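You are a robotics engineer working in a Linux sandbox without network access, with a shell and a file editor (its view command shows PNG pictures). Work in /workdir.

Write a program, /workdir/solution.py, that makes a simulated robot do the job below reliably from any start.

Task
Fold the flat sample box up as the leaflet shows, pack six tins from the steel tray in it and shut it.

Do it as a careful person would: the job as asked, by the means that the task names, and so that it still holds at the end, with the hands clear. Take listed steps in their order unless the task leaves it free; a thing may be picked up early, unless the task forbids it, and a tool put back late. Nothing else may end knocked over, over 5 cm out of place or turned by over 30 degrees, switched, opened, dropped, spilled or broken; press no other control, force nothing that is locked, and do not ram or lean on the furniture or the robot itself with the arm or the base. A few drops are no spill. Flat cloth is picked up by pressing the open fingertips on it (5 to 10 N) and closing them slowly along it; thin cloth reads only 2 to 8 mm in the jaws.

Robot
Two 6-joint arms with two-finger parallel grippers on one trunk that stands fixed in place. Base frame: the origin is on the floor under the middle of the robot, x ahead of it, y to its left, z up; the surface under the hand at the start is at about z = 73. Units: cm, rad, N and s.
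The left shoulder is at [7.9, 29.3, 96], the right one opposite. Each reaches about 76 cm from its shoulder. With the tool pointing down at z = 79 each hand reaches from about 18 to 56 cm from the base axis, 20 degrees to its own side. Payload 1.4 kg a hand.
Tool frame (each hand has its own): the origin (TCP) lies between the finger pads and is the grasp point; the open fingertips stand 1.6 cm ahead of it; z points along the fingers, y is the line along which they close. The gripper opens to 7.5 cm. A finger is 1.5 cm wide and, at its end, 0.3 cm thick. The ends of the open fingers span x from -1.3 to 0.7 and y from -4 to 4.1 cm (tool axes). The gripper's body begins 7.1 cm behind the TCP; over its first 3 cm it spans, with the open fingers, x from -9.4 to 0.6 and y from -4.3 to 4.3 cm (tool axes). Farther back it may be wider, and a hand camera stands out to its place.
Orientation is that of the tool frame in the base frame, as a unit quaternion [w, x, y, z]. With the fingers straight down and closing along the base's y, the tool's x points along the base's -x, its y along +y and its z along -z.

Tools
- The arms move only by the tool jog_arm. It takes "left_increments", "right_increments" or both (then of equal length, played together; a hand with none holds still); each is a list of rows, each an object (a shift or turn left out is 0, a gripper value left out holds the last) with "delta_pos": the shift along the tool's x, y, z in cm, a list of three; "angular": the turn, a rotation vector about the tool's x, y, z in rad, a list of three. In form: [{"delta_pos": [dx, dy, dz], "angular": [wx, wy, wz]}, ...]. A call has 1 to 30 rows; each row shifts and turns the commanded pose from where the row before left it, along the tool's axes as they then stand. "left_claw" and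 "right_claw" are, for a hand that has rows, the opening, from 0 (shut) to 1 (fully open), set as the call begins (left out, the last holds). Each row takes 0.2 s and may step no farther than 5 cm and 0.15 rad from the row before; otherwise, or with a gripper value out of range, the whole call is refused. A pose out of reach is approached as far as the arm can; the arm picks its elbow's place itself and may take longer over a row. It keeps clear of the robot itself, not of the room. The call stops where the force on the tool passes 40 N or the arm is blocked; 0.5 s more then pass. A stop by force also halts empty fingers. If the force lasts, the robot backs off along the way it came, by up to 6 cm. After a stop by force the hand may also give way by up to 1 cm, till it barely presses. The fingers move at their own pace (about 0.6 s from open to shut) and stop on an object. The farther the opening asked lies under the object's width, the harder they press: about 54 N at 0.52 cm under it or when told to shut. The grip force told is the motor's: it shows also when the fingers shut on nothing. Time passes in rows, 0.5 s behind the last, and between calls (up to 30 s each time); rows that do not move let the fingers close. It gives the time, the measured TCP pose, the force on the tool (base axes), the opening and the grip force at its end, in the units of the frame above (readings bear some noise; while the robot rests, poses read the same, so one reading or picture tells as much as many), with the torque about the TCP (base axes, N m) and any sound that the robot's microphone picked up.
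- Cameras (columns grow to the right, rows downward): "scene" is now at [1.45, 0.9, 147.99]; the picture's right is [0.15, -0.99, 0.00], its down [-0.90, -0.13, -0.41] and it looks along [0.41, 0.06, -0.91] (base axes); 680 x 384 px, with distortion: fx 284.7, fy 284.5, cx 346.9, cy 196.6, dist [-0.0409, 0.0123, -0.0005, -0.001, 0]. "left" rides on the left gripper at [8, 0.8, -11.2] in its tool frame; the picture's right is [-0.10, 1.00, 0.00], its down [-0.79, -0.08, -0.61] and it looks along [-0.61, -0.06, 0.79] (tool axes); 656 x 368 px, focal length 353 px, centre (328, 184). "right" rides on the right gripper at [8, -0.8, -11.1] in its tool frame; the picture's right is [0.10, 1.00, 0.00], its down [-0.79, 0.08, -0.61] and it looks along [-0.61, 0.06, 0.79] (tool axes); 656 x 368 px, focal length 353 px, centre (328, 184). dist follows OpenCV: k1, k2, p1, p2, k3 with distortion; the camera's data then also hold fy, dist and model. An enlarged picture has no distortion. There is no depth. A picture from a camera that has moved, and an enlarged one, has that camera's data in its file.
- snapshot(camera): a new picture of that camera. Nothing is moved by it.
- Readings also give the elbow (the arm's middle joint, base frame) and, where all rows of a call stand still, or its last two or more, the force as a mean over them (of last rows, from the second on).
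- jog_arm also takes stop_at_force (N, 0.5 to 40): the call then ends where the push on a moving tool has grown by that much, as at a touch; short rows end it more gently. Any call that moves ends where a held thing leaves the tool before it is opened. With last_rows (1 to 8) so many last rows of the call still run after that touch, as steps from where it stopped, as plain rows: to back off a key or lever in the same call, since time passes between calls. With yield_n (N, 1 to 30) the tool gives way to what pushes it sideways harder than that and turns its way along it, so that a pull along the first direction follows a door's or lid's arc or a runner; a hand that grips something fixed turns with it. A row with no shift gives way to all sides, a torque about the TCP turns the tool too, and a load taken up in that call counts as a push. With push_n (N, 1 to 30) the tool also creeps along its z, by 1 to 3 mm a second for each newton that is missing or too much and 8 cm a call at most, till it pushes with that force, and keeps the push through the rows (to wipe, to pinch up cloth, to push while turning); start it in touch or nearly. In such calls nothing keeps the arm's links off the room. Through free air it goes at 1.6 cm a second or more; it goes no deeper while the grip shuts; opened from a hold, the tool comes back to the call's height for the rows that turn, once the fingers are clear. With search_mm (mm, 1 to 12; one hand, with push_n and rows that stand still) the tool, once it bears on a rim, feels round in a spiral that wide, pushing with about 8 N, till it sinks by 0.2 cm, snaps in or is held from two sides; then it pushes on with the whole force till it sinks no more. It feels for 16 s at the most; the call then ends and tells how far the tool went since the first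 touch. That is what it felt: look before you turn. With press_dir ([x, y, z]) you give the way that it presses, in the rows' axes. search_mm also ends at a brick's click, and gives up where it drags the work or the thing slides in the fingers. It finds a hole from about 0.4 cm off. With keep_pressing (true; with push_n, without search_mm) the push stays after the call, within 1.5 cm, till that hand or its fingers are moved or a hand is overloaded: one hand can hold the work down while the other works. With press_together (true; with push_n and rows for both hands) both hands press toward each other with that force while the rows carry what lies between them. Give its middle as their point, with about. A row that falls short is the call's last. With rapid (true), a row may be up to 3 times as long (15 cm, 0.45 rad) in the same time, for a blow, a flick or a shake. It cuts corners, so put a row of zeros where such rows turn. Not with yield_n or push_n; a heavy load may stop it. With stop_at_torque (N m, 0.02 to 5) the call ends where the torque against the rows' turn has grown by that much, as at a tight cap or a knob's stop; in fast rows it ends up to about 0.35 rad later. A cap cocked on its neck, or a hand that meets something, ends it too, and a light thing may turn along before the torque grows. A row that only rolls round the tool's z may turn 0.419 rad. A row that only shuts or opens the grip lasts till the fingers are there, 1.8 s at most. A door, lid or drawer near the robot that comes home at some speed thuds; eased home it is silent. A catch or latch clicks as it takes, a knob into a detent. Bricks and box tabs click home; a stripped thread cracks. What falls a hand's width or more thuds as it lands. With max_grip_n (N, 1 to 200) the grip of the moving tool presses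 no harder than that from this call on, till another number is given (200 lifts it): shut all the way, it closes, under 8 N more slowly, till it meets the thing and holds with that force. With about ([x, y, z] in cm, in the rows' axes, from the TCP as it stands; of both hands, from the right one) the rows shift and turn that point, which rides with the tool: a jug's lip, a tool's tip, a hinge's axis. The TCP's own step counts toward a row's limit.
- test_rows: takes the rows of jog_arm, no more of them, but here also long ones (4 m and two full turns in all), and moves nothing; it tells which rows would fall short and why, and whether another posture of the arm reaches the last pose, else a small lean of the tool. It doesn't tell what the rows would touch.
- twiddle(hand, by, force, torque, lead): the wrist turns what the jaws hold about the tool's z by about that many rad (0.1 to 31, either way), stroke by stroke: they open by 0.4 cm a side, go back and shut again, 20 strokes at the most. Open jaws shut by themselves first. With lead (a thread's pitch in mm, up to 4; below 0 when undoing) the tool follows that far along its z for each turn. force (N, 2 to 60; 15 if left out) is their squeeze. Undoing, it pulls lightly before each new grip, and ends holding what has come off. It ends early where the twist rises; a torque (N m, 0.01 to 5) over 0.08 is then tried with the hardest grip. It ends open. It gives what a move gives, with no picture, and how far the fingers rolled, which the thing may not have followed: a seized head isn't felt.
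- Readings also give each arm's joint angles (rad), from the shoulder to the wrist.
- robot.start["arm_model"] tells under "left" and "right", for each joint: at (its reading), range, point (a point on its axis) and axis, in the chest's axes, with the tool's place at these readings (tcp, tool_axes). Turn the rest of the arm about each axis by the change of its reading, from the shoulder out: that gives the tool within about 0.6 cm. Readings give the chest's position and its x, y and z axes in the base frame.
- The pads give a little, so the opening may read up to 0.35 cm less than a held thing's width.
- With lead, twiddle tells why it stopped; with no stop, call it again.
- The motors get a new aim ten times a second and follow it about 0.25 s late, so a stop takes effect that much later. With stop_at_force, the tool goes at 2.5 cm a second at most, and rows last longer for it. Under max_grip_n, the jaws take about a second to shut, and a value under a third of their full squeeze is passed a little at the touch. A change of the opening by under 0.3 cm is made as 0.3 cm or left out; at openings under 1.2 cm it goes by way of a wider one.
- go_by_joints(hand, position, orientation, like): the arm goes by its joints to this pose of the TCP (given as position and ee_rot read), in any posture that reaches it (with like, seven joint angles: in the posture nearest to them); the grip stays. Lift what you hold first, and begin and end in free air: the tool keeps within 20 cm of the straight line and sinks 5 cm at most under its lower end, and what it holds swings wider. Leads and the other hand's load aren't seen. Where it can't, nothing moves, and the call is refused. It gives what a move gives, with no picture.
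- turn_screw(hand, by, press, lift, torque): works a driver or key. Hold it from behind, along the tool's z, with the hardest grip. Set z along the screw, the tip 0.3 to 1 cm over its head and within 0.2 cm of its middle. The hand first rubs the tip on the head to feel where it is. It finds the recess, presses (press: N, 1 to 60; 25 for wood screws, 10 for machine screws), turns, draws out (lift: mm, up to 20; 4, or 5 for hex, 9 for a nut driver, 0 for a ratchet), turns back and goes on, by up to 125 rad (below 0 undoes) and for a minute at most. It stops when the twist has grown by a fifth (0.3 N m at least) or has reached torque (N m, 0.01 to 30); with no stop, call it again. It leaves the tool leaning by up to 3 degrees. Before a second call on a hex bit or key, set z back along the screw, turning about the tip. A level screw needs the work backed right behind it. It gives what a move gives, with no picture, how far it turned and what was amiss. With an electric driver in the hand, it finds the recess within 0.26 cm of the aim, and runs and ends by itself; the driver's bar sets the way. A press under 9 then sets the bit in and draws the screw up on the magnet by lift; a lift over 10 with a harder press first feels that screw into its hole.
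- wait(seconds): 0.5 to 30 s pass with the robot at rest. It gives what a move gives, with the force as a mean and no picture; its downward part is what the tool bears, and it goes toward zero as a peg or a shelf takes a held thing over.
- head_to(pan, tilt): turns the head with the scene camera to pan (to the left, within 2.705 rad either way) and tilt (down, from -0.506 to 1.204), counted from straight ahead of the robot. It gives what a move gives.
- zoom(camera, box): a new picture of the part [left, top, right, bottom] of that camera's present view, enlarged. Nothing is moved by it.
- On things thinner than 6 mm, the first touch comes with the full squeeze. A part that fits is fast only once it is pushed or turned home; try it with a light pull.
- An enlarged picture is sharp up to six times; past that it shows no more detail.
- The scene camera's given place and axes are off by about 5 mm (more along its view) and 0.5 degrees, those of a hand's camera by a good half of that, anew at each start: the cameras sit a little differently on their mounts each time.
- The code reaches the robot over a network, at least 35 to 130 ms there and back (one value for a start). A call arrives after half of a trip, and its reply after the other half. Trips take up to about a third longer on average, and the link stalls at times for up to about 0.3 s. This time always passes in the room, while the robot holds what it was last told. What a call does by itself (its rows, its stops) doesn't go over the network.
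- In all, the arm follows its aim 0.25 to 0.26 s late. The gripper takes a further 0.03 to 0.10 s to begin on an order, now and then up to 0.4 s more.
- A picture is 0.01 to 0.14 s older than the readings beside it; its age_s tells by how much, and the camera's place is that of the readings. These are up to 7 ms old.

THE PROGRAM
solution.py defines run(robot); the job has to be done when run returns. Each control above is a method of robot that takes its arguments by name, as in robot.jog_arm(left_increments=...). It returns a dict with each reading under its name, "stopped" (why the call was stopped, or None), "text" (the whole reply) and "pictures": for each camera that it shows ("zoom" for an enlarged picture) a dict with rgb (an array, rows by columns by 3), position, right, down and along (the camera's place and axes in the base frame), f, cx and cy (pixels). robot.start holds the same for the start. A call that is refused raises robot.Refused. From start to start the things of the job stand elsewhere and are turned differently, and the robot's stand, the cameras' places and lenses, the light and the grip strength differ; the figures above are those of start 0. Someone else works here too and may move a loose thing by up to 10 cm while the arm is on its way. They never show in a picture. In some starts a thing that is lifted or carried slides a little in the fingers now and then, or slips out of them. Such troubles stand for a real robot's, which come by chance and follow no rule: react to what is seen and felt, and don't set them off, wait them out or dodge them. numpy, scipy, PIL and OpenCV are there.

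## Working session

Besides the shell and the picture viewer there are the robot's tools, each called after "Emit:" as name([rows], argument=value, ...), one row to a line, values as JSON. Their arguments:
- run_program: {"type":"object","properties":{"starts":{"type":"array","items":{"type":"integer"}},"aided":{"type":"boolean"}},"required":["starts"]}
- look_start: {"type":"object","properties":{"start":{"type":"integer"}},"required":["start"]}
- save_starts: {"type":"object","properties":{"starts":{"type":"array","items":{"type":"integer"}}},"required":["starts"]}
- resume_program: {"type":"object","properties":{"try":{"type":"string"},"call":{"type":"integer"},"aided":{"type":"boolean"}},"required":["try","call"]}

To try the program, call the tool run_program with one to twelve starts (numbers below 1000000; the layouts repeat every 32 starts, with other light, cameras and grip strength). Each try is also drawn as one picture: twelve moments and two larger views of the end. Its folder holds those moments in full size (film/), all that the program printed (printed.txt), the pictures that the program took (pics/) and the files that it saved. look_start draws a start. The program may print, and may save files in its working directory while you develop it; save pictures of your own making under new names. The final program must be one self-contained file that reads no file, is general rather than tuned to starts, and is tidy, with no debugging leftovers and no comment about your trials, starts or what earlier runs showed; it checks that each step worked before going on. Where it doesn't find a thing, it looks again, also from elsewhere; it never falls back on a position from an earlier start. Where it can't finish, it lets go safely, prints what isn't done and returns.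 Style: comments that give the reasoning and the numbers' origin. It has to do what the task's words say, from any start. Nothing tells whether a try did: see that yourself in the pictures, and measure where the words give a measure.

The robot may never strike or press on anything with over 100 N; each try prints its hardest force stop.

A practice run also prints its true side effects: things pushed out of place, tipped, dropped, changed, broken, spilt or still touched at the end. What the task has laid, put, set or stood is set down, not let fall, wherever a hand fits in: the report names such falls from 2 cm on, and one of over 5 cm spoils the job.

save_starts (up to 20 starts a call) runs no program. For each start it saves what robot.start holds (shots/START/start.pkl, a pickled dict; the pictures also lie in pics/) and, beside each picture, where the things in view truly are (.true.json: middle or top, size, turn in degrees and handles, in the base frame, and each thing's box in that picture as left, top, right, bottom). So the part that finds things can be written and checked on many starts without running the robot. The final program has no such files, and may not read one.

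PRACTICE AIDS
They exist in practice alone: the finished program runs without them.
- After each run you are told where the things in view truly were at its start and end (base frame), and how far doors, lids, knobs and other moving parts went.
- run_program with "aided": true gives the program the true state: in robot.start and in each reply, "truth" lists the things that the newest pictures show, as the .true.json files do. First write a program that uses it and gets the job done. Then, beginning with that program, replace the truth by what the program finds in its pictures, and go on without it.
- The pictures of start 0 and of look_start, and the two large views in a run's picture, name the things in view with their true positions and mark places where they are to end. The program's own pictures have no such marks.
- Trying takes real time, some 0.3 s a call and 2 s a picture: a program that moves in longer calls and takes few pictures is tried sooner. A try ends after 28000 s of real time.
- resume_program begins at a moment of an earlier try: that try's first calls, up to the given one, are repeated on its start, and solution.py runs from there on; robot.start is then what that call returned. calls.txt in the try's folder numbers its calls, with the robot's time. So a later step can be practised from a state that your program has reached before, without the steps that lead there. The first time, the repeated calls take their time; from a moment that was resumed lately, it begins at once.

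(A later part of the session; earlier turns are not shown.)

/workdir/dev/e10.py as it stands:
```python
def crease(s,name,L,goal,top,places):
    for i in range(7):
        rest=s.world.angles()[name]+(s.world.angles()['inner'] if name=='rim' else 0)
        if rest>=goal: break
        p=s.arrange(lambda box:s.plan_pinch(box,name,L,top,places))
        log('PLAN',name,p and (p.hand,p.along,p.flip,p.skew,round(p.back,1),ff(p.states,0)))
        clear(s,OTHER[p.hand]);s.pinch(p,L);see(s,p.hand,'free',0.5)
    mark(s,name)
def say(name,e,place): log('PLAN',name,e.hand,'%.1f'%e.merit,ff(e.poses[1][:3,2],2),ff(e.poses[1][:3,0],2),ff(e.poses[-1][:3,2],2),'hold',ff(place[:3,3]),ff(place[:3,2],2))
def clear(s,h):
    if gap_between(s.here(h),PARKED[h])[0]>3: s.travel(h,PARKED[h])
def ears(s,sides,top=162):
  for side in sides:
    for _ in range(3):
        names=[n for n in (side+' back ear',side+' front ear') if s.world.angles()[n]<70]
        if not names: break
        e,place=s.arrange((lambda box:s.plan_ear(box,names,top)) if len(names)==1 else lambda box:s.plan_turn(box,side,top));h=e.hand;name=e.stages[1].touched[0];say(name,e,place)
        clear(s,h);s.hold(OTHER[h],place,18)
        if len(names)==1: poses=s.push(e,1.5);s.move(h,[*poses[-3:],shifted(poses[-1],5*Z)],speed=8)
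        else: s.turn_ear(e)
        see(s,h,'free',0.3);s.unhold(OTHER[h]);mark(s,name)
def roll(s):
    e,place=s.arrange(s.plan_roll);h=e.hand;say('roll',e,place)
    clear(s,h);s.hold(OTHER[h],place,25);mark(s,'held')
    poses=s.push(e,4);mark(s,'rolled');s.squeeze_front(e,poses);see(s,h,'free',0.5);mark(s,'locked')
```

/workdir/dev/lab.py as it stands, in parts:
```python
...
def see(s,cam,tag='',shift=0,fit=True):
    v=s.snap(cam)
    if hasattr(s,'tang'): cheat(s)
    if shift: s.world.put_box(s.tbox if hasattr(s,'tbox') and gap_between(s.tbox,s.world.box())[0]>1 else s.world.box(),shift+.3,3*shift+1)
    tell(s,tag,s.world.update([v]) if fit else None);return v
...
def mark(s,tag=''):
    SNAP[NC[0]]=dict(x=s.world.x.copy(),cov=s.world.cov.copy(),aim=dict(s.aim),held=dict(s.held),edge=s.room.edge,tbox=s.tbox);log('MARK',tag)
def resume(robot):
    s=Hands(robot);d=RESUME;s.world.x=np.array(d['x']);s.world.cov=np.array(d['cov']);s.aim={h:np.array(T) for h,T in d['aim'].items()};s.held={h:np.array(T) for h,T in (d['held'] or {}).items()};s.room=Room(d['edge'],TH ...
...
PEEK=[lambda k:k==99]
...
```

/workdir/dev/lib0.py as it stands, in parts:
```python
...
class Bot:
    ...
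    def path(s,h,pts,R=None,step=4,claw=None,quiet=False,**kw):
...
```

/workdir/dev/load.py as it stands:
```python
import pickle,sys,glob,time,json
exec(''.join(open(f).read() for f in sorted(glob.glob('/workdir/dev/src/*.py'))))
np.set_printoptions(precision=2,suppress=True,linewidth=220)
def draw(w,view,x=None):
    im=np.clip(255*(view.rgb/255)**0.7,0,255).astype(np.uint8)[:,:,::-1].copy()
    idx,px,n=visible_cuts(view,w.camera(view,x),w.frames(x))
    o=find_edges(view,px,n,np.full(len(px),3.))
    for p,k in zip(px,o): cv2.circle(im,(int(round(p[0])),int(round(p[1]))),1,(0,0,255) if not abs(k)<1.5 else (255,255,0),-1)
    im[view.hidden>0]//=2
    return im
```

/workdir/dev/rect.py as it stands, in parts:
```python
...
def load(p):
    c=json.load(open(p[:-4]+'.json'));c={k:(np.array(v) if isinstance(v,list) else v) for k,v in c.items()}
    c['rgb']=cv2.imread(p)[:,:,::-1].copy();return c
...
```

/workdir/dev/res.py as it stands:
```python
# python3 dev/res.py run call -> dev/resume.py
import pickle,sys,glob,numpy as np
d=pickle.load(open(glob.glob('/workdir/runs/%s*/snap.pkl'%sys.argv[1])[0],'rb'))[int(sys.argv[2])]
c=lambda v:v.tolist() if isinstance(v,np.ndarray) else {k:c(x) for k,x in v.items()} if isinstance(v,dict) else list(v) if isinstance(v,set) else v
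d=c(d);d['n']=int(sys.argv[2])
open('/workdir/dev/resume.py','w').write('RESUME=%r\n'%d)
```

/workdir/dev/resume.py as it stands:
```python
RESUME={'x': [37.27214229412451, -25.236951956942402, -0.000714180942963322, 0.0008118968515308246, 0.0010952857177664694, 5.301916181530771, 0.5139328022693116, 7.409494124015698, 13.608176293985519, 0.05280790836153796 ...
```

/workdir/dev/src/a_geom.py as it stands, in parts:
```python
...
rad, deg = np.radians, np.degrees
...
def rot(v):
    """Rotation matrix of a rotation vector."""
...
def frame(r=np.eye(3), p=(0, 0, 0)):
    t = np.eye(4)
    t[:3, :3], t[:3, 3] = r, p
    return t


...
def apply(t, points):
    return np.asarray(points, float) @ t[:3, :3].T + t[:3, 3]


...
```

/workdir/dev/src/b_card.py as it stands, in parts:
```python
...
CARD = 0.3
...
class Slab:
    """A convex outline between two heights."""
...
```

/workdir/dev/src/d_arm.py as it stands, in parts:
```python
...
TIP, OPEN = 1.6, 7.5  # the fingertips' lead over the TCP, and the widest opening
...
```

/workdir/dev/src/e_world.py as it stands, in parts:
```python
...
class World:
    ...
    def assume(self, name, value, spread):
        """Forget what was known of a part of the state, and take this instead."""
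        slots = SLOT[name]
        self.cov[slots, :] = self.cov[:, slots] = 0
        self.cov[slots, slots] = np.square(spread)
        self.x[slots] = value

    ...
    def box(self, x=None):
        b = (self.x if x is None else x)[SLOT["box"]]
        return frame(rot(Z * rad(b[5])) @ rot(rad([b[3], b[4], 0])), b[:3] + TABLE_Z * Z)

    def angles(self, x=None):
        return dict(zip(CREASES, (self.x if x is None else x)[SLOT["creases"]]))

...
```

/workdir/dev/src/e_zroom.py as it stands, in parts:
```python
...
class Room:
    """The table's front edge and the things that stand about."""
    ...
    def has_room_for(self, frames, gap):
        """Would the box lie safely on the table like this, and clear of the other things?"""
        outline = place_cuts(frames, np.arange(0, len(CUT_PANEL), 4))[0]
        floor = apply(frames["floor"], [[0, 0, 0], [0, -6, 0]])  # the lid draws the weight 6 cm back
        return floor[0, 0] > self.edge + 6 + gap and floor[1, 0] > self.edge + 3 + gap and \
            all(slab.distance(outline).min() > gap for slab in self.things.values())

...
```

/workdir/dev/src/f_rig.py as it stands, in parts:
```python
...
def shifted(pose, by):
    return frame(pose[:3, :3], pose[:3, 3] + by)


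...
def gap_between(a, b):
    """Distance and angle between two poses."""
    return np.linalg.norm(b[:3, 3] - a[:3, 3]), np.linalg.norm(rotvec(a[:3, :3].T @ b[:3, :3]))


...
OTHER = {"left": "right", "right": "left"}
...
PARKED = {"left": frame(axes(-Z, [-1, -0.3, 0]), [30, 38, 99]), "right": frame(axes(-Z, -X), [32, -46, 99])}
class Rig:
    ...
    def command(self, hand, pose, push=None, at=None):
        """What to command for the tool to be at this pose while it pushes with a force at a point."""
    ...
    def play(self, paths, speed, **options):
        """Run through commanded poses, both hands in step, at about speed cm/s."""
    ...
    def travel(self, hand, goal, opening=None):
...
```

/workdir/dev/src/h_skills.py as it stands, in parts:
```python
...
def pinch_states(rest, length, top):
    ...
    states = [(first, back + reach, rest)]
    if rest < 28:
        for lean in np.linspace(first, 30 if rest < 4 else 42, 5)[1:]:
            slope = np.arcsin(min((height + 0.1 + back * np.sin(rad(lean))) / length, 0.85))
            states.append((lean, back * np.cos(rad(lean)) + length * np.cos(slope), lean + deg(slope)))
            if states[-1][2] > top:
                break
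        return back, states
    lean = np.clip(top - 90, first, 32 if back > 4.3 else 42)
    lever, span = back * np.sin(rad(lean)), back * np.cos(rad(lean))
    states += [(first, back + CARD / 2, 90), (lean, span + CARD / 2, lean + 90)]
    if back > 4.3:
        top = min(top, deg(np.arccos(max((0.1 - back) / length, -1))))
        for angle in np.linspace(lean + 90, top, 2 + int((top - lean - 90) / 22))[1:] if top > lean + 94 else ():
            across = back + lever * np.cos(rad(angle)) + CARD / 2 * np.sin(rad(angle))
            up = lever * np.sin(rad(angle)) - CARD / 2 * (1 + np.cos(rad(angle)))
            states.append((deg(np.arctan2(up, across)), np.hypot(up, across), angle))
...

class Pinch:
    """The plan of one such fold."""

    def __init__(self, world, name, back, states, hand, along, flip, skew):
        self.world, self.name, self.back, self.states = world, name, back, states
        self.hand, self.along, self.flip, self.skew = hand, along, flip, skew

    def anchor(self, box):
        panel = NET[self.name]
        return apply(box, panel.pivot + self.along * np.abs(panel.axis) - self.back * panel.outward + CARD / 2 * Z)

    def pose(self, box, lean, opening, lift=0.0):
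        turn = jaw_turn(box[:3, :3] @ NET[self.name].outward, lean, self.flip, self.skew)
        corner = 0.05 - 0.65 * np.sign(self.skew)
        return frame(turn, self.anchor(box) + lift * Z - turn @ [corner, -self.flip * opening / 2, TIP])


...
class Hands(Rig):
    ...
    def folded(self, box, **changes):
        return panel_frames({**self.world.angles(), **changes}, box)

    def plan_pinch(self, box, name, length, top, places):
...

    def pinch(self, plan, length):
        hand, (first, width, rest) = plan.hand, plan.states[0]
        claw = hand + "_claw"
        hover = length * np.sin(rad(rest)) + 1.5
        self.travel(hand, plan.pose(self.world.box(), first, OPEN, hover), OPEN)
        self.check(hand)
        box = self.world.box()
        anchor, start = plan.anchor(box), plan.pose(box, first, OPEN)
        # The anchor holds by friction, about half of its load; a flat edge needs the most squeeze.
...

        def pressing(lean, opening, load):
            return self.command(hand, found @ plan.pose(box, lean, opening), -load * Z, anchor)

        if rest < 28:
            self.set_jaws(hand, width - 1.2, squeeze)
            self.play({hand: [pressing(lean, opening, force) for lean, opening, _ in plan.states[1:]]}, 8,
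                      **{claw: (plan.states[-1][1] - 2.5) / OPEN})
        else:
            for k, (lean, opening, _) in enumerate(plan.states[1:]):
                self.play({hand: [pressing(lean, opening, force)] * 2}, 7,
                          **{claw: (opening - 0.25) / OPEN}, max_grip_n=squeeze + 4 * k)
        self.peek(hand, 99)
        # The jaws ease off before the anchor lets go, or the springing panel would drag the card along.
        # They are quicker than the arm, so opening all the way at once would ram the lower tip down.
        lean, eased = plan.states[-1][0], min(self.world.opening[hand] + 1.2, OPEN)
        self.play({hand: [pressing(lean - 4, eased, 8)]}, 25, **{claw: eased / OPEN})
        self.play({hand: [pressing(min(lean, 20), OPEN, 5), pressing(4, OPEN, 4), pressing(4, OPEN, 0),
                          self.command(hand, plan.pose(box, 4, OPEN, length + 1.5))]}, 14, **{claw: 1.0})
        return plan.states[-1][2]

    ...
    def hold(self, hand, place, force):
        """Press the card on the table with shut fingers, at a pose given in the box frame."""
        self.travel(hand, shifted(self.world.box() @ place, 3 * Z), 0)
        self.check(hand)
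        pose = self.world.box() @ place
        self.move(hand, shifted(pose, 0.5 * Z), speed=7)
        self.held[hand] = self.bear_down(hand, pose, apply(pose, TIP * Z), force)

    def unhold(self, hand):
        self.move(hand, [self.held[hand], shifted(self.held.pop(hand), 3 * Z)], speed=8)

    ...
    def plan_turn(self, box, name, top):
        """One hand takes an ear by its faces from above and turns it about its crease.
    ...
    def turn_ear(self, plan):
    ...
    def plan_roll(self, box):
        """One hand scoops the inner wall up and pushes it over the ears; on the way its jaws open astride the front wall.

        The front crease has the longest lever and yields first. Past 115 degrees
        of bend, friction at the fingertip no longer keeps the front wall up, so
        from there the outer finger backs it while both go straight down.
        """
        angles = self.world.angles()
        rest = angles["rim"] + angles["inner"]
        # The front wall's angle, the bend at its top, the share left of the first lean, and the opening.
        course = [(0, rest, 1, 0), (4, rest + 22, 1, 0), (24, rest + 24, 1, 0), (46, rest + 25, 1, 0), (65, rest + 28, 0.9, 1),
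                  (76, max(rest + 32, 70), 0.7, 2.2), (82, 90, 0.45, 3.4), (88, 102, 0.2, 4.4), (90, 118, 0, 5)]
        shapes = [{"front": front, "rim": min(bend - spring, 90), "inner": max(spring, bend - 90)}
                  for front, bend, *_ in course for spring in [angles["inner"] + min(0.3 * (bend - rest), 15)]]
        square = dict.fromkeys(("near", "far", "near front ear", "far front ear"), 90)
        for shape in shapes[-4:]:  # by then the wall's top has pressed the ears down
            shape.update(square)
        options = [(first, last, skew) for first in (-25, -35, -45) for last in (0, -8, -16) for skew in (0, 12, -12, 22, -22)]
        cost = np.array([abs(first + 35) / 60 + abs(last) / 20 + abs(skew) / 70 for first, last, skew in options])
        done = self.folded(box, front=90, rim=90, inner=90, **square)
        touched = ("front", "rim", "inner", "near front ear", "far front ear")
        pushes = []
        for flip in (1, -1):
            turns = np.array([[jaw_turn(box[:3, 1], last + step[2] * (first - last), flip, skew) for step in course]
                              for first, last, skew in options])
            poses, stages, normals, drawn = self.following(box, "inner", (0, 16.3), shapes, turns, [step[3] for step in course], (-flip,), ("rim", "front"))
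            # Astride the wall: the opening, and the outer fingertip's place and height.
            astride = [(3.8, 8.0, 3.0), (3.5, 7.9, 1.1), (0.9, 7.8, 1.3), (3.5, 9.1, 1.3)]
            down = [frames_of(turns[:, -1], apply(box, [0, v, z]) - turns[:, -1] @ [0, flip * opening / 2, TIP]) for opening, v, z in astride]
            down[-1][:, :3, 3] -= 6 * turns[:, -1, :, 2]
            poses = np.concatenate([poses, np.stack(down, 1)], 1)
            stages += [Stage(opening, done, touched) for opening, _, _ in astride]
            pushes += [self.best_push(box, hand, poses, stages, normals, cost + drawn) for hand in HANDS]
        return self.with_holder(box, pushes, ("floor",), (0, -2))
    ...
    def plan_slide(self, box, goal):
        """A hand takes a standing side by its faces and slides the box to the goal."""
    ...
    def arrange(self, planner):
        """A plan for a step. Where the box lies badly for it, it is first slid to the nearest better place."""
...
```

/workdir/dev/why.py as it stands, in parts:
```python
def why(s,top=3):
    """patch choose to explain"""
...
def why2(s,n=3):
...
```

```bash
cd /workdir && cat > dev/plan4.py <<'E'
import sys;sys.path.insert(0,'dev')
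from load import *
exec(open('dev/why.py').read())
class R: start=pickle.load(open('shots/10/start.pkl','rb'))
s=Hands(R);s.room=Room(25,{})
for k,v in dict(near=84,far=84).items(): s.world.assume(k,v,1)
for n,a in zip(['far back ear','near back ear','far front ear','near front ear'],(80,80,-14,-14)): s.world.assume(n,a,1)
why(s,1)
for x,y,yaw in((37,-23,15),(40,-12,0),(43,-23,0)):
    print(x,y,yaw);s.plan_turn(frame(rot(Z*rad(yaw)),[x,y,73]),'far front ear',160)
E
python3 dev/plan4.py | grep -v "^left n 10"
```

```text
37 -23 15
right ok (np.float64(0.6663760489588187), np.int64(0))
right ok (np.float64(0.5645068990154386), np.int64(0))
right ok (np.float64(0.46121509296069507), np.int64(0))
left n 24564 reachable 2167 best room [0.86 0.86 0.86 0.86] q [ 0.88  0.7   2.16 -0.45  1.46  0.92]
    242 [-0.6 -0.1 -0.1 -0.1]
left n 24564 reachable 2167 best room [0.86 0.86 0.86 0.86] q [ 0.88  0.7   2.16 -0.45  1.46  0.92]
    242 [-0.6  0.5  0.5  0.5]
left n 24564 reachable 2167 best room [0.86 0.86 0.86 0.86] q [ 0.88  0.7   2.16 -0.45  1.46  0.92]
    242 [-0.6 -0.1 -0.1 -0.1]
40 -12 0
right n 10 reachable 0 best room [-0.26 -0.26 -0.26  0.02  0.03  0.03  0.03  0.03  0.03  0.13  0.12  0.05] q [0.51 1.37 0.46 1.4  1.52 2.32]
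right n 10 reachable 0 best room [-0.49 -0.29  0.02  0.02  0.03  0.03  0.03  0.03  0.03  0.13  0.12  0.05] q [0.49 1.41 0.24 1.58 1.52 1.99]
right n 10 reachable 0 best room [-0.8  -0.6   0.02  0.03  0.03  0.03  0.03  0.03  0.03  0.13  0.12  0.05] q [0.48 1.42 0.24 1.58 1.52 1.67]
43 -23 0
right n 10 reachable 0 best room [-0.04 -0.04 -0.04  0.16  0.17  0.17  0.17  0.17  0.17  0.23  0.23  0.18] q [0.29 1.22 0.76 1.26 1.54 2.1 ]
right n 10 reachable 0 best room [-0.19  0.04  0.16  0.17  0.17  0.17  0.17  0.17  0.17  0.23  0.23  0.18] q [0.28 1.41 0.24 1.6  1.54 1.78]
right n 10 reachable 0 best room [-0.46 -0.25  0.18  0.29  0.37  0.41  0.42  0.39  0.32  0.45  0.43  0.4 ] q [0.34 1.4  0.24 1.59 1.75 1.52]
```

```bash
cd /workdir && python3 - <<'E'
p='dev/src/h_skills.py';s=open(p).read()
a=s.index('    lean = np.clip(top - 90');b=s.index('class Pinch:')
s=s[:a]+'''    # The jaws are quicker than the arm, so they never shut while the hand leans: that would ram the outer tip down.
    lean = np.clip(top - 90, first, 40 if back > 4.3 else 30)
    states += [(first, back + 0.5, 86), (lean, back + 0.5, 86 + 0.6 * lean), (lean, back * np.cos(rad(lean)) + CARD / 2, lean + 90)]
    if back > 4.3 and top > lean + 94:
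        top = min(top, deg(np.arccos(max((0.1 - back) / length, -1))))
        for angle in np.linspace(lean + 90, top, 2 + int((top - lean - 90) / 14))[1:]:
            across, up = rolled_tip(back, lean, angle)
            states.append((deg(np.arctan2(up, across)), np.hypot(up, across), angle))
    return back, states


def rolled_tip(back, lean, angle):
    """Where the outer fingertip is, seen from the anchor, when it has rolled the panel on from lying on the leaning pad."""
    lever = back * np.sin(rad(lean))
    return (back + lever * np.cos(rad(angle)) + CARD / 2 * np.sin(rad(angle)),
            lever * np.sin(rad(angle)) - CARD / 2 * (1 + np.cos(rad(angle))))


'''+s[b:]
s=s.replace("def pinch(self, plan, length):","def pinch(self, plan, length, press=False):")
s=s.replace('''        def pressing(lean, opening, load):
            return self.command(hand, found @ plan.pose(box, lean, opening), -load * Z, anchor)
''','''        def pressing(lean, opening, load, beside=0.0):
            return self.command(hand, found @ plan.pose(box, lean, opening), -load * Z, anchor - beside * inward)
''')
a=s.index("            for k, (lean, opening, _) in enumerate(plan.states[1:]):");b=s.index("        self.peek(hand, 99)")
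s=s[:a]+'''            lean, opening, _ = plan.states[2]
            self.play({hand: [pressing(first, opening, force)] * 2}, 7, **{claw: opening / OPEN}, max_grip_n=squeeze)
            self.play({hand: [pressing(share * lean, opening, force) for share in (0.4, 0.7, 1)]}, 7)
            for lean, opening, angle in plan.states[3:]:
                self.play({hand: [pressing(lean, opening, 24 if angle < 135 else 28, 0.5)] * 2}, 6,
                          **{claw: (opening - 0.12) / OPEN}, max_grip_n=20)
                self.peek(hand, 98)
            # From 138 degrees a side's ears wedge on the card; the outer tip alone presses it on to about 150.
            for angle, tilt, load in ((150, 20, 20), (158, 12, 26), (166, 4, 30)) if press else ():
                across, up = rolled_tip(plan.back, 40, angle)
                pose, goal = found @ plan.pose(box, tilt, opening), apply(found, anchor - across * inward + up * Z)
                pose = shifted(pose, goal - apply(pose, [0, plan.flip * opening / 2, TIP]))
                self.play({hand: [self.command(hand, pose, load * (0.15 * inward - Z), goal)] * 2}, 5)
'''+s[b:]
s=s.replace("lean, eased = plan.states[-1][0], min(","lean, eased = 30 if press else plan.states[-1][0], min(")
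s=s.replace("course = [(0, rest, 1, 0), (4, rest + 22, 1, 0), (24, rest + 24, 1, 0), (46, rest + 25, 1, 0), (65, rest + 28, 0.9, 1),\n                  (76, max(rest + 32, 70), 0.7, 2.2), (82, 90, 0.45, 3.4), (88, 102, 0.2, 4.4), (90, 118, 0, 5)]",
"course = [(0, rest, 1, 0), (3, rest + 22, 1, 0), (22, rest + 27, 1, 0), (44, rest + 29, 0.9, 0), (62, rest + 32, 0.75, 1),\n                  (72, max(rest + 40, 78), 0.55, 2.2), (79, 93, 0.35, 3.4), (85, 105, 0.15, 4.6), (89, 118, 0, 5.2)]")
s=s.replace('"inner", (0, 16.3), shapes','"inner", (0, 16.7), shapes')
open(p,'w').write(s)
p='dev/e10.py';s=open(p).read()
a=s.index('def ears(');b=s.index('def roll(')
s=s[:a]+'''def ears(s,names,top=165):
  for name in names:
    for _ in range(3):
        if s.world.angles()[name]>70: break
        e,place=s.arrange(lambda box:s.plan_turn(box,name,top));h=e.hand;say(name,e,place)
        if OTHER[h] in s.held and gap_between(s.place,place)[0]>0.1: s.unhold(OTHER[h])
        if h in s.held: s.unhold(h)
        if OTHER[h] not in s.held: clear(s,h);s.hold(OTHER[h],place,18);s.place=place
        s.turn_ear(e)
        see(s,h,'free',0.3)
  for h in list(s.held): s.unhold(h)
  mark(s,'ears')
'''+s[b:]
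open(p,'w').write(s)
E
cat > dev/e14.py <<'E'
def main(robot,S):
    s=resume(robot);S.append(s);PEEK[0]=lambda k:k in(32,99)
    ears(s,['far back ear','near back ear','near front ear','far front ear'])
    crease(s,'rim',5.34,33,98,(2.7,-2.7))
    PEEK[0]=lambda k:True
    roll(s)
    s.travel('left',PARKED['left']);clear(s,'right');see(s,'scene','free');mark(s,'end')
E
python3 dev/res.py 036 254; dev/mk.sh resume e10 e14; cat > dev/plan5.py <<'E'
import sys;sys.path.insert(0,'dev')
from load import *
exec(open('dev/why.py').read());exec(open('dev/resume.py').read())
def ff(v,n=1): return ','.join('%.*f'%(n,x) for x in np.ravel(v))
class R: start=pickle.load(open('shots/10/start.pkl','rb'))
def rect(c,yaw,a,b): return [np.array(c)+rot(Z*rad(yaw))[:2,:2]@[i*a,j*b] for i,j in((1,1),(-1,1),(-1,-1),(1,-1))]
THINGS={'tray':Slab(rect([43,11.9],65,12,8),73,75.7),'leaflet':Slab(rect([68,-22],0,7,19),73,100)}
s=Hands(R);s.room=Room(25,THINGS);s.world.x=np.array(RESUME['x']);B=s.world.box();print(B[:3,3])
for n in ['far back ear','near back ear','near front ear','far front ear']:
    p=s.plan_turn(B,n,165);print(n,p and (p[0].hand,p[0].merit,ff(p[1][:3,3])));s.world.assume(n,80,1)
for r in (0,10,20,30):
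    s.world.assume('rim',r/2,1);s.world.assume('inner',r/2,1);p=s.plan_pinch(B,'rim',5.34,98,(2.7,-2.7));print(r,p and (p.hand,p.along,p.flip,p.skew,ff(p.states)))
s.world.assume('rim',19,1);s.world.assume('inner',19,1);why2(s,1);print(s.plan_roll(B))
E
python3 dev/plan5.py
```

```text
[ 37.1  -25.58  73.  ]
far back ear ('right', np.float64(0.5469118730196754), '-0.5,10.0,2.0')
near back ear ('right', np.float64(0.5403640685402737), '0.3,15.1,2.0')
near front ear None
far front ear ('right', np.float64(0.45136329627579996), '-7.8,15.4,2.0')
0 ('right', -2.7, 1, -12, '-2.3,7.1,0.0,5.8,7.1,8.7,13.8,7.0,19.5,21.9,6.9,30.1,30.0,6.8,40.6')
10 ('right', -2.7, 1, -12, '2.0,6.9,10.0,12.0,6.8,26.8,22.0,6.6,39.9,32.0,6.4,52.8,42.0,6.1,65.5')
20 ('right', -2.7, 1, -12, '2.0,6.9,20.0,12.0,6.7,37.7,22.0,6.4,51.5,32.0,6.1,65.2,42.0,5.7,78.6')
30 ('right', -2.7, 1, 0, '2.0,6.9,30.0,2.0,2.8,86.0,8.0,2.8,90.8,8.0,2.4,98.0')
left reachable 9 min cost all 0.07 result (np.float64(-0.80283840061693), np.int64(27))
   24 0.81 [ 0.42 -0.5  -0.76] [-0.9  -0.3  -0.31] [1.  1.  1.3 1.4 1.7 2.  2.2 2.3 2.4 1.1 0.5 0.4 0.5 0.1] 13 [(0.08, 'plate', [8.1, -12.4, 0.0]), (6.32, 'table', [0.5, 1.4, 1.0])]
right reachable 24 min cost all 0.07 result (np.float64(0.21982107607433238), np.int64(0))
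   15 0.07 [ 0.05 -0.57 -0.82] [-1.   -0.09  0.  ] [0.3 2.6 3.3 4.1 4.3 3.9 3.6 2.7 2.4 2.2 2.4 0.5 0.7 6.7] 0 [(3.22, 'inner', [-0.6, 1.4, 1.0]), (5.46, 'plate', [8.1, -12.4, 0.0])]
left reachable 10 min cost all 0.07 result (np.float64(-0.842323615027596), np.int64(21))
   21 0.68 [ 0.26 -0.54 -0.8 ] [0.96 0.21 0.17] [0.3 0.3 0.8 1.2 1.6 1.8 1.8 1.8 1.8 1.7 1.4 0.4 0.2 2.1] 12 [(0.21, 'near', [-7.6, -5.6, 1.0]), (0.63, 'floor', [-0.6, 1.4, -1.0])]
right reachable 0 min cost all 0.07 result None
(<load.Push object at 0x7fdf4e14ec60>, array([[-1.  ,  0.09, -0.  , -3.1 ],
       [ 0.09,  1.  , -0.  , -4.74],
       [ 0.  , -0.  , -1.  ,  1.9 ],
       [ 0.  ,  0.  ,  0.  ,  1.  ]]))
```

```bash
cd /workdir && sed -n '1,/print(B\[/p' dev/plan5.py > /tmp/p.py && cat >> /tmp/p.py <<'E'
for n in ['far back ear','near back ear']: s.world.assume(n,80,1)
why2(s,3);s.plan_turn(B,'near front ear',165)
E
python3 /tmp/p.py | cut -c1-260
```

```text
[ 37.1  -25.58  73.  ]
left reachable 0 min cost all -0.1 result None
right reachable 5 min cost all -0.1 result None
   5 -0.1 [ 0.19  0.02 -0.98] [ 0.11 -0.99  0.  ] [ 0.6  0.3  0.3  0.7 -1.4 -2.6 -2.6 -1.4  0.7 -0.3 -0.8 -0.6] 5 [(-2.57, 'plate', [8.1, -12.4, 0.0]), (2.18, 'front', [0.5, 1.4, 1.0])]
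   6 0.3 [ 0.2  -0.19 -0.96] [ 0.07 -0.98  0.21] [ 0.7 -0.1 -0.1  1.4  0.4 -0.2 -0.2  0.4  1.4  1.9  1.8  2.4] 5 [(-0.2, 'plate', [8.1, -12.4, 0.0]), (2.25, 'front', [-0.6, 1.4, 1.0])]
   7 0.3 [ 0.16  0.22 -0.96] [ 0.15 -0.97 -0.2 ] [ 0.5  0.8  0.8  0.2 -2.8 -4.5 -4.5 -2.7  0.3 -2.2 -3.  -3.2] 5 [(-4.5, 'plate', [8.1, -12.4, 0.0]), (2.16, 'front', [0.5, 1.4, 1.0])]
left reachable 0 min cost all 0.05 result None
right reachable 5 min cost all 0.05 result (np.float64(-0.2807031409261379), np.int64(8))
   5 0.05 [ 0.19  0.02 -0.98] [-0.2  -0.98 -0.05] [ 0.2  0.7  1.5 -0.5 -2.  -2.7 -2.4 -1.2  0.7 -0.3 -0.8 -0.6] 5 [(-2.7, 'plate', [8.1, -12.4, 0.0]), (2.2, 'floor', [0.5, 1.4, -1.0])]
   6 0.45 [ 0.14 -0.19 -0.97] [-0.23 -0.96  0.15] [ 1.1  1.   1.8  0.8  0.1 -0.3 -0.1  0.5  1.4  1.9  1.8  2.4] 5 [(-0.26, 'plate', [8.1, -12.4, 0.0]), (2.26, 'floor', [-0.6, 1.4, -1.0])]
   7 0.45 [ 0.22  0.22 -0.95] [-0.15 -0.95 -0.26] [-0.1  0.6  1.4 -1.6 -3.7 -4.7 -4.2 -2.5  0.3 -2.2 -3.  -3.2] 5 [(-4.69, 'plate', [8.1, -12.4, 0.0]), (2.18, 'floor', [0.5, 1.4, -1.0])]
left reachable 0 min cost all 0.2 result None
right reachable 5 min cost all 0.2 result (np.float64(-0.40138048353049816), np.int64(8))
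   5 0.2 [ 0.19  0.02 -0.98] [-0.48 -0.87 -0.11] [-2.1 -1.6 -0.  -1.5 -2.5 -2.7 -2.2 -1.   0.7 -0.3 -0.8 -0.6] 5 [(-2.7, 'plate', [8.1, -12.4, 0.0]), (2.18, 'floor', [0.5, 1.4, -1.0])]
   6 0.6 [ 0.08 -0.16 -0.98] [-0.51 -0.85  0.1 ] [-0.4 -0.6  1.   0.3 -0.2 -0.3 -0.   0.6  1.4  1.9  1.8  2.4] 1 [(-0.56, 'plate', [8.1, -12.4, 0.0]), (1.83, 'table', [-0.6, 1.4, 1.0])]
   7 0.6 [ 0.28  0.2  -0.94] [-0.44 -0.85 -0.31] [-3.1 -2.4 -0.8 -3.  -4.4 -4.7 -3.9 -2.2  0.3 -2.2 -3.  -3.2] 5 [(-4.69, 'plate', [8.1, -12.4, 0.0]), (2.16, 'floor', [0.5, 1.4, -1.0])]
```

```bash
cd /workdir && sed -n '1,/print(B\[/p' dev/plan5.py > /tmp/p.py && cat >> /tmp/p.py <<'E'
why2(s,2)
for g in ([40,-23,5],[40,-21,5],[39.5,-22,10]):
  G=frame(rot(Z*rad(g[2])),[g[0],g[1],73]);print(g,s.room.has_room_for(s.folded(G),0.3),s.room.has_room_for(s.folded(G),2),s.plan_slide(B,G) is not None)
E
python3 /tmp/p.py | cut -c1-260 | head -20
```

```text
[ 37.1  -25.58  73.  ]
left reachable 4 min cost all 0.0 result (np.float64(-0.14730325987506188), np.int64(14))
   12 0.55 [ 0.21 -0.32 -0.92] [-0.02  0.94 -0.34] [0.4 1.2 1.4 1.4 1.4 1.4 1.4 1.4 3. ] 0 [(1.76, 'plate', [8.1, -12.4, 0.0]), (3.62, 'near front ear', [0.4, -0.4, -1.0])]
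   4 0.7 [ 0.21 -0.56 -0.8 ] [ 0.03  0.83 -0.56] [1.9 0.3 0.3 0.3 0.3 0.3 0.3 0.3 3.9] 4 [(0.34, 'near front ear', [8.1, -12.4, 0.0]), (1.45, 'table', [0.5, 1.4, -1.0])]
right reachable 27 min cost all 0.0 result (np.float64(0.8101239280241728), np.int64(0))
   0 0.0 [ 0.19  0.02 -0.98] [-0.09  1.    0.  ] [2.1 1.5 1.5 1.5 1.5 1.5 1.5 1.5 4.1] 7 [(1.5, 'table', [-0.6, 1.4, -1.0]), (1.9, 'near back ear', [-5.3, -3.1, -1.0])]
   5 0.0 [ 0.19  0.02 -0.98] [ 0.09 -1.   -0.  ] [1.6 1.3 1.5 1.5 1.5 1.5 1.5 1.5 4.1] 1 [(1.31, 'plate', [-4.4, -16.6, 0.0]), (1.5, 'table', [0.5, 1.4, 1.0])]
left reachable 0 min cost all 0.0 result None
right reachable 29 min cost all 0.0 result (np.float64(0.8338562254905743), np.int64(0))
   0 0.0 [-0.07 -0.01 -1.  ] [-0.09  1.    0.  ] [3.8 1.7 1.7 1.7 1.7 1.7 1.7 1.7 3.6] 2 [(1.71, 'floor', [-0.6, 1.4, -1.0]), (1.76, 'table', [-0.6, 1.4, 1.0])]
   5 0.0 [-0.07 -0.01 -1.  ] [ 0.09 -1.   -0.  ] [3.8 1.7 1.7 1.7 1.7 1.7 1.7 1.7 3.8] 2 [(1.71, 'floor', [0.5, 1.4, 1.0]), (1.76, 'table', [0.5, 1.4, -1.0])]
[40, -23, 5] True False True
[40, -21, 5] False False False
left reachable 4 min cost all 0.0 result (np.float64(-0.14730325987506188), np.int64(14))
   12 0.55 [ 0.21 -0.32 -0.92] [-0.02  0.94 -0.34] [0.4 1.2 1.4 1.4 1.4 1.4 1.4 1.4 2.9] 0 [(1.76, 'plate', [8.1, -12.4, 0.0]), (3.62, 'near front ear', [0.4, -0.4, -1.0])]
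   4 0.7 [ 0.21 -0.56 -0.8 ] [ 0.03  0.83 -0.56] [1.9 0.3 0.3 0.3 0.3 0.3 0.3 0.3 3.9] 6 [(0.34, 'near front ear', [8.1, -12.4, 0.0]), (1.45, 'table', [0.5, 1.4, -1.0])]
right reachable 27 min cost all 0.0 result (np.float64(0.8101239280241728), np.int64(0))
   0 0.0 [ 0.19  0.02 -0.98] [-0.09  1.    0.  ] [2.1 1.5 1.5 1.5 1.5 1.5 1.5 1.5 3.9] 7 [(1.5, 'table', [-0.6, 1.4, -1.0]), (1.9, 'near back ear', [-5.3, -3.1, -1.0])]
   5 0.0 [ 0.19  0.02 -0.98] [ 0.09 -1.   -0.  ] [1.6 1.3 1.5 1.5 1.5 1.5 1.5 1.5 3.6] 1 [(1.31, 'plate', [-4.4, -16.6, 0.0]), (1.5, 'table', [0.5, 1.4, 1.0])]
left reachable 0 min cost all 0.0 result None
```

```bash
cd /workdir; ls; ls dev dev/src; wc -l dev/src/* dev/*.py; cat dev/mk.sh
```

```text
dev
pics
runs
shots
solution.py
start0
dev:
an1.py
an2.py
an3.py
e1.py
e10.py
e11.py
e12.py
e13.py
e14.py
e2.py
e3.py
e4.py
e5.py
e6.py
e7.py
e8.py
e9.py
edge.py
fitc.py
fitk.py
g.sh
kin.py
l.sh
lab.py
lib0.py
lib1.py
load.py
mk.sh
mont.py
pinch.py
plan1.py
plan2.py
plan3.py
plan4.py
plan5.py
reach.py
rect.py
res.py
resume.py
selfc.py
selfc2.py
selfc3.py
src
summ.py
top.py
tops.py
why.py

dev/src:
a_geom.py
b_card.py
c_view.py
d_arm.py
e_world.py
e_zroom.py
f_rig.py
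h_skills.py
    53 dev/src/a_geom.py
   102 dev/src/b_card.py
   142 dev/src/c_view.py
   101 dev/src/d_arm.py
   220 dev/src/e_world.py
   144 dev/src/e_zroom.py
   189 dev/src/f_rig.py
   414 dev/src/h_skills.py
    45 dev/an1.py
    27 dev/an2.py
    41 dev/an3.py
    26 dev/e1.py
    27 dev/e10.py
     4 dev/e11.py
    30 dev/e12.py
    40 dev/e13.py
     7 dev/e14.py
    22 dev/e2.py
    22 dev/e3.py
    30 dev/e4.py
    40 dev/e5.py
    21 dev/e6.py
    23 dev/e7.py
    26 dev/e8.py
     7 dev/e9.py
    24 dev/edge.py
    18 dev/fitc.py
     8 dev/fitk.py
    42 dev/kin.py
    71 dev/lab.py
    64 dev/lib0.py
    72 dev/lib1.py
    10 dev/load.py
    12 dev/mont.py
    44 dev/pinch.py
    18 dev/plan1.py
    19 dev/plan2.py
    20 dev/plan3.py
    10 dev/plan4.py
    13 dev/plan5.py
    26 dev/reach.py
    30 dev/rect.py
     6 dev/res.py
     1 dev/resume.py
    29 dev/selfc.py
    31 dev/selfc2.py
    11 dev/selfc3.py
    23 dev/summ.py
    12 dev/top.py
    12 dev/tops.py
    35 dev/why.py
  2464 total
#!/bin/bash
# experiment build: dev/mk.sh pinch e9
cd /workdir; cat dev/src/*.py dev/lab.py $(for e in "$@"; do echo dev/$e.py; done) > solution.py; python3 -c "import ast;ast.parse(open('solution.py').read())"
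```

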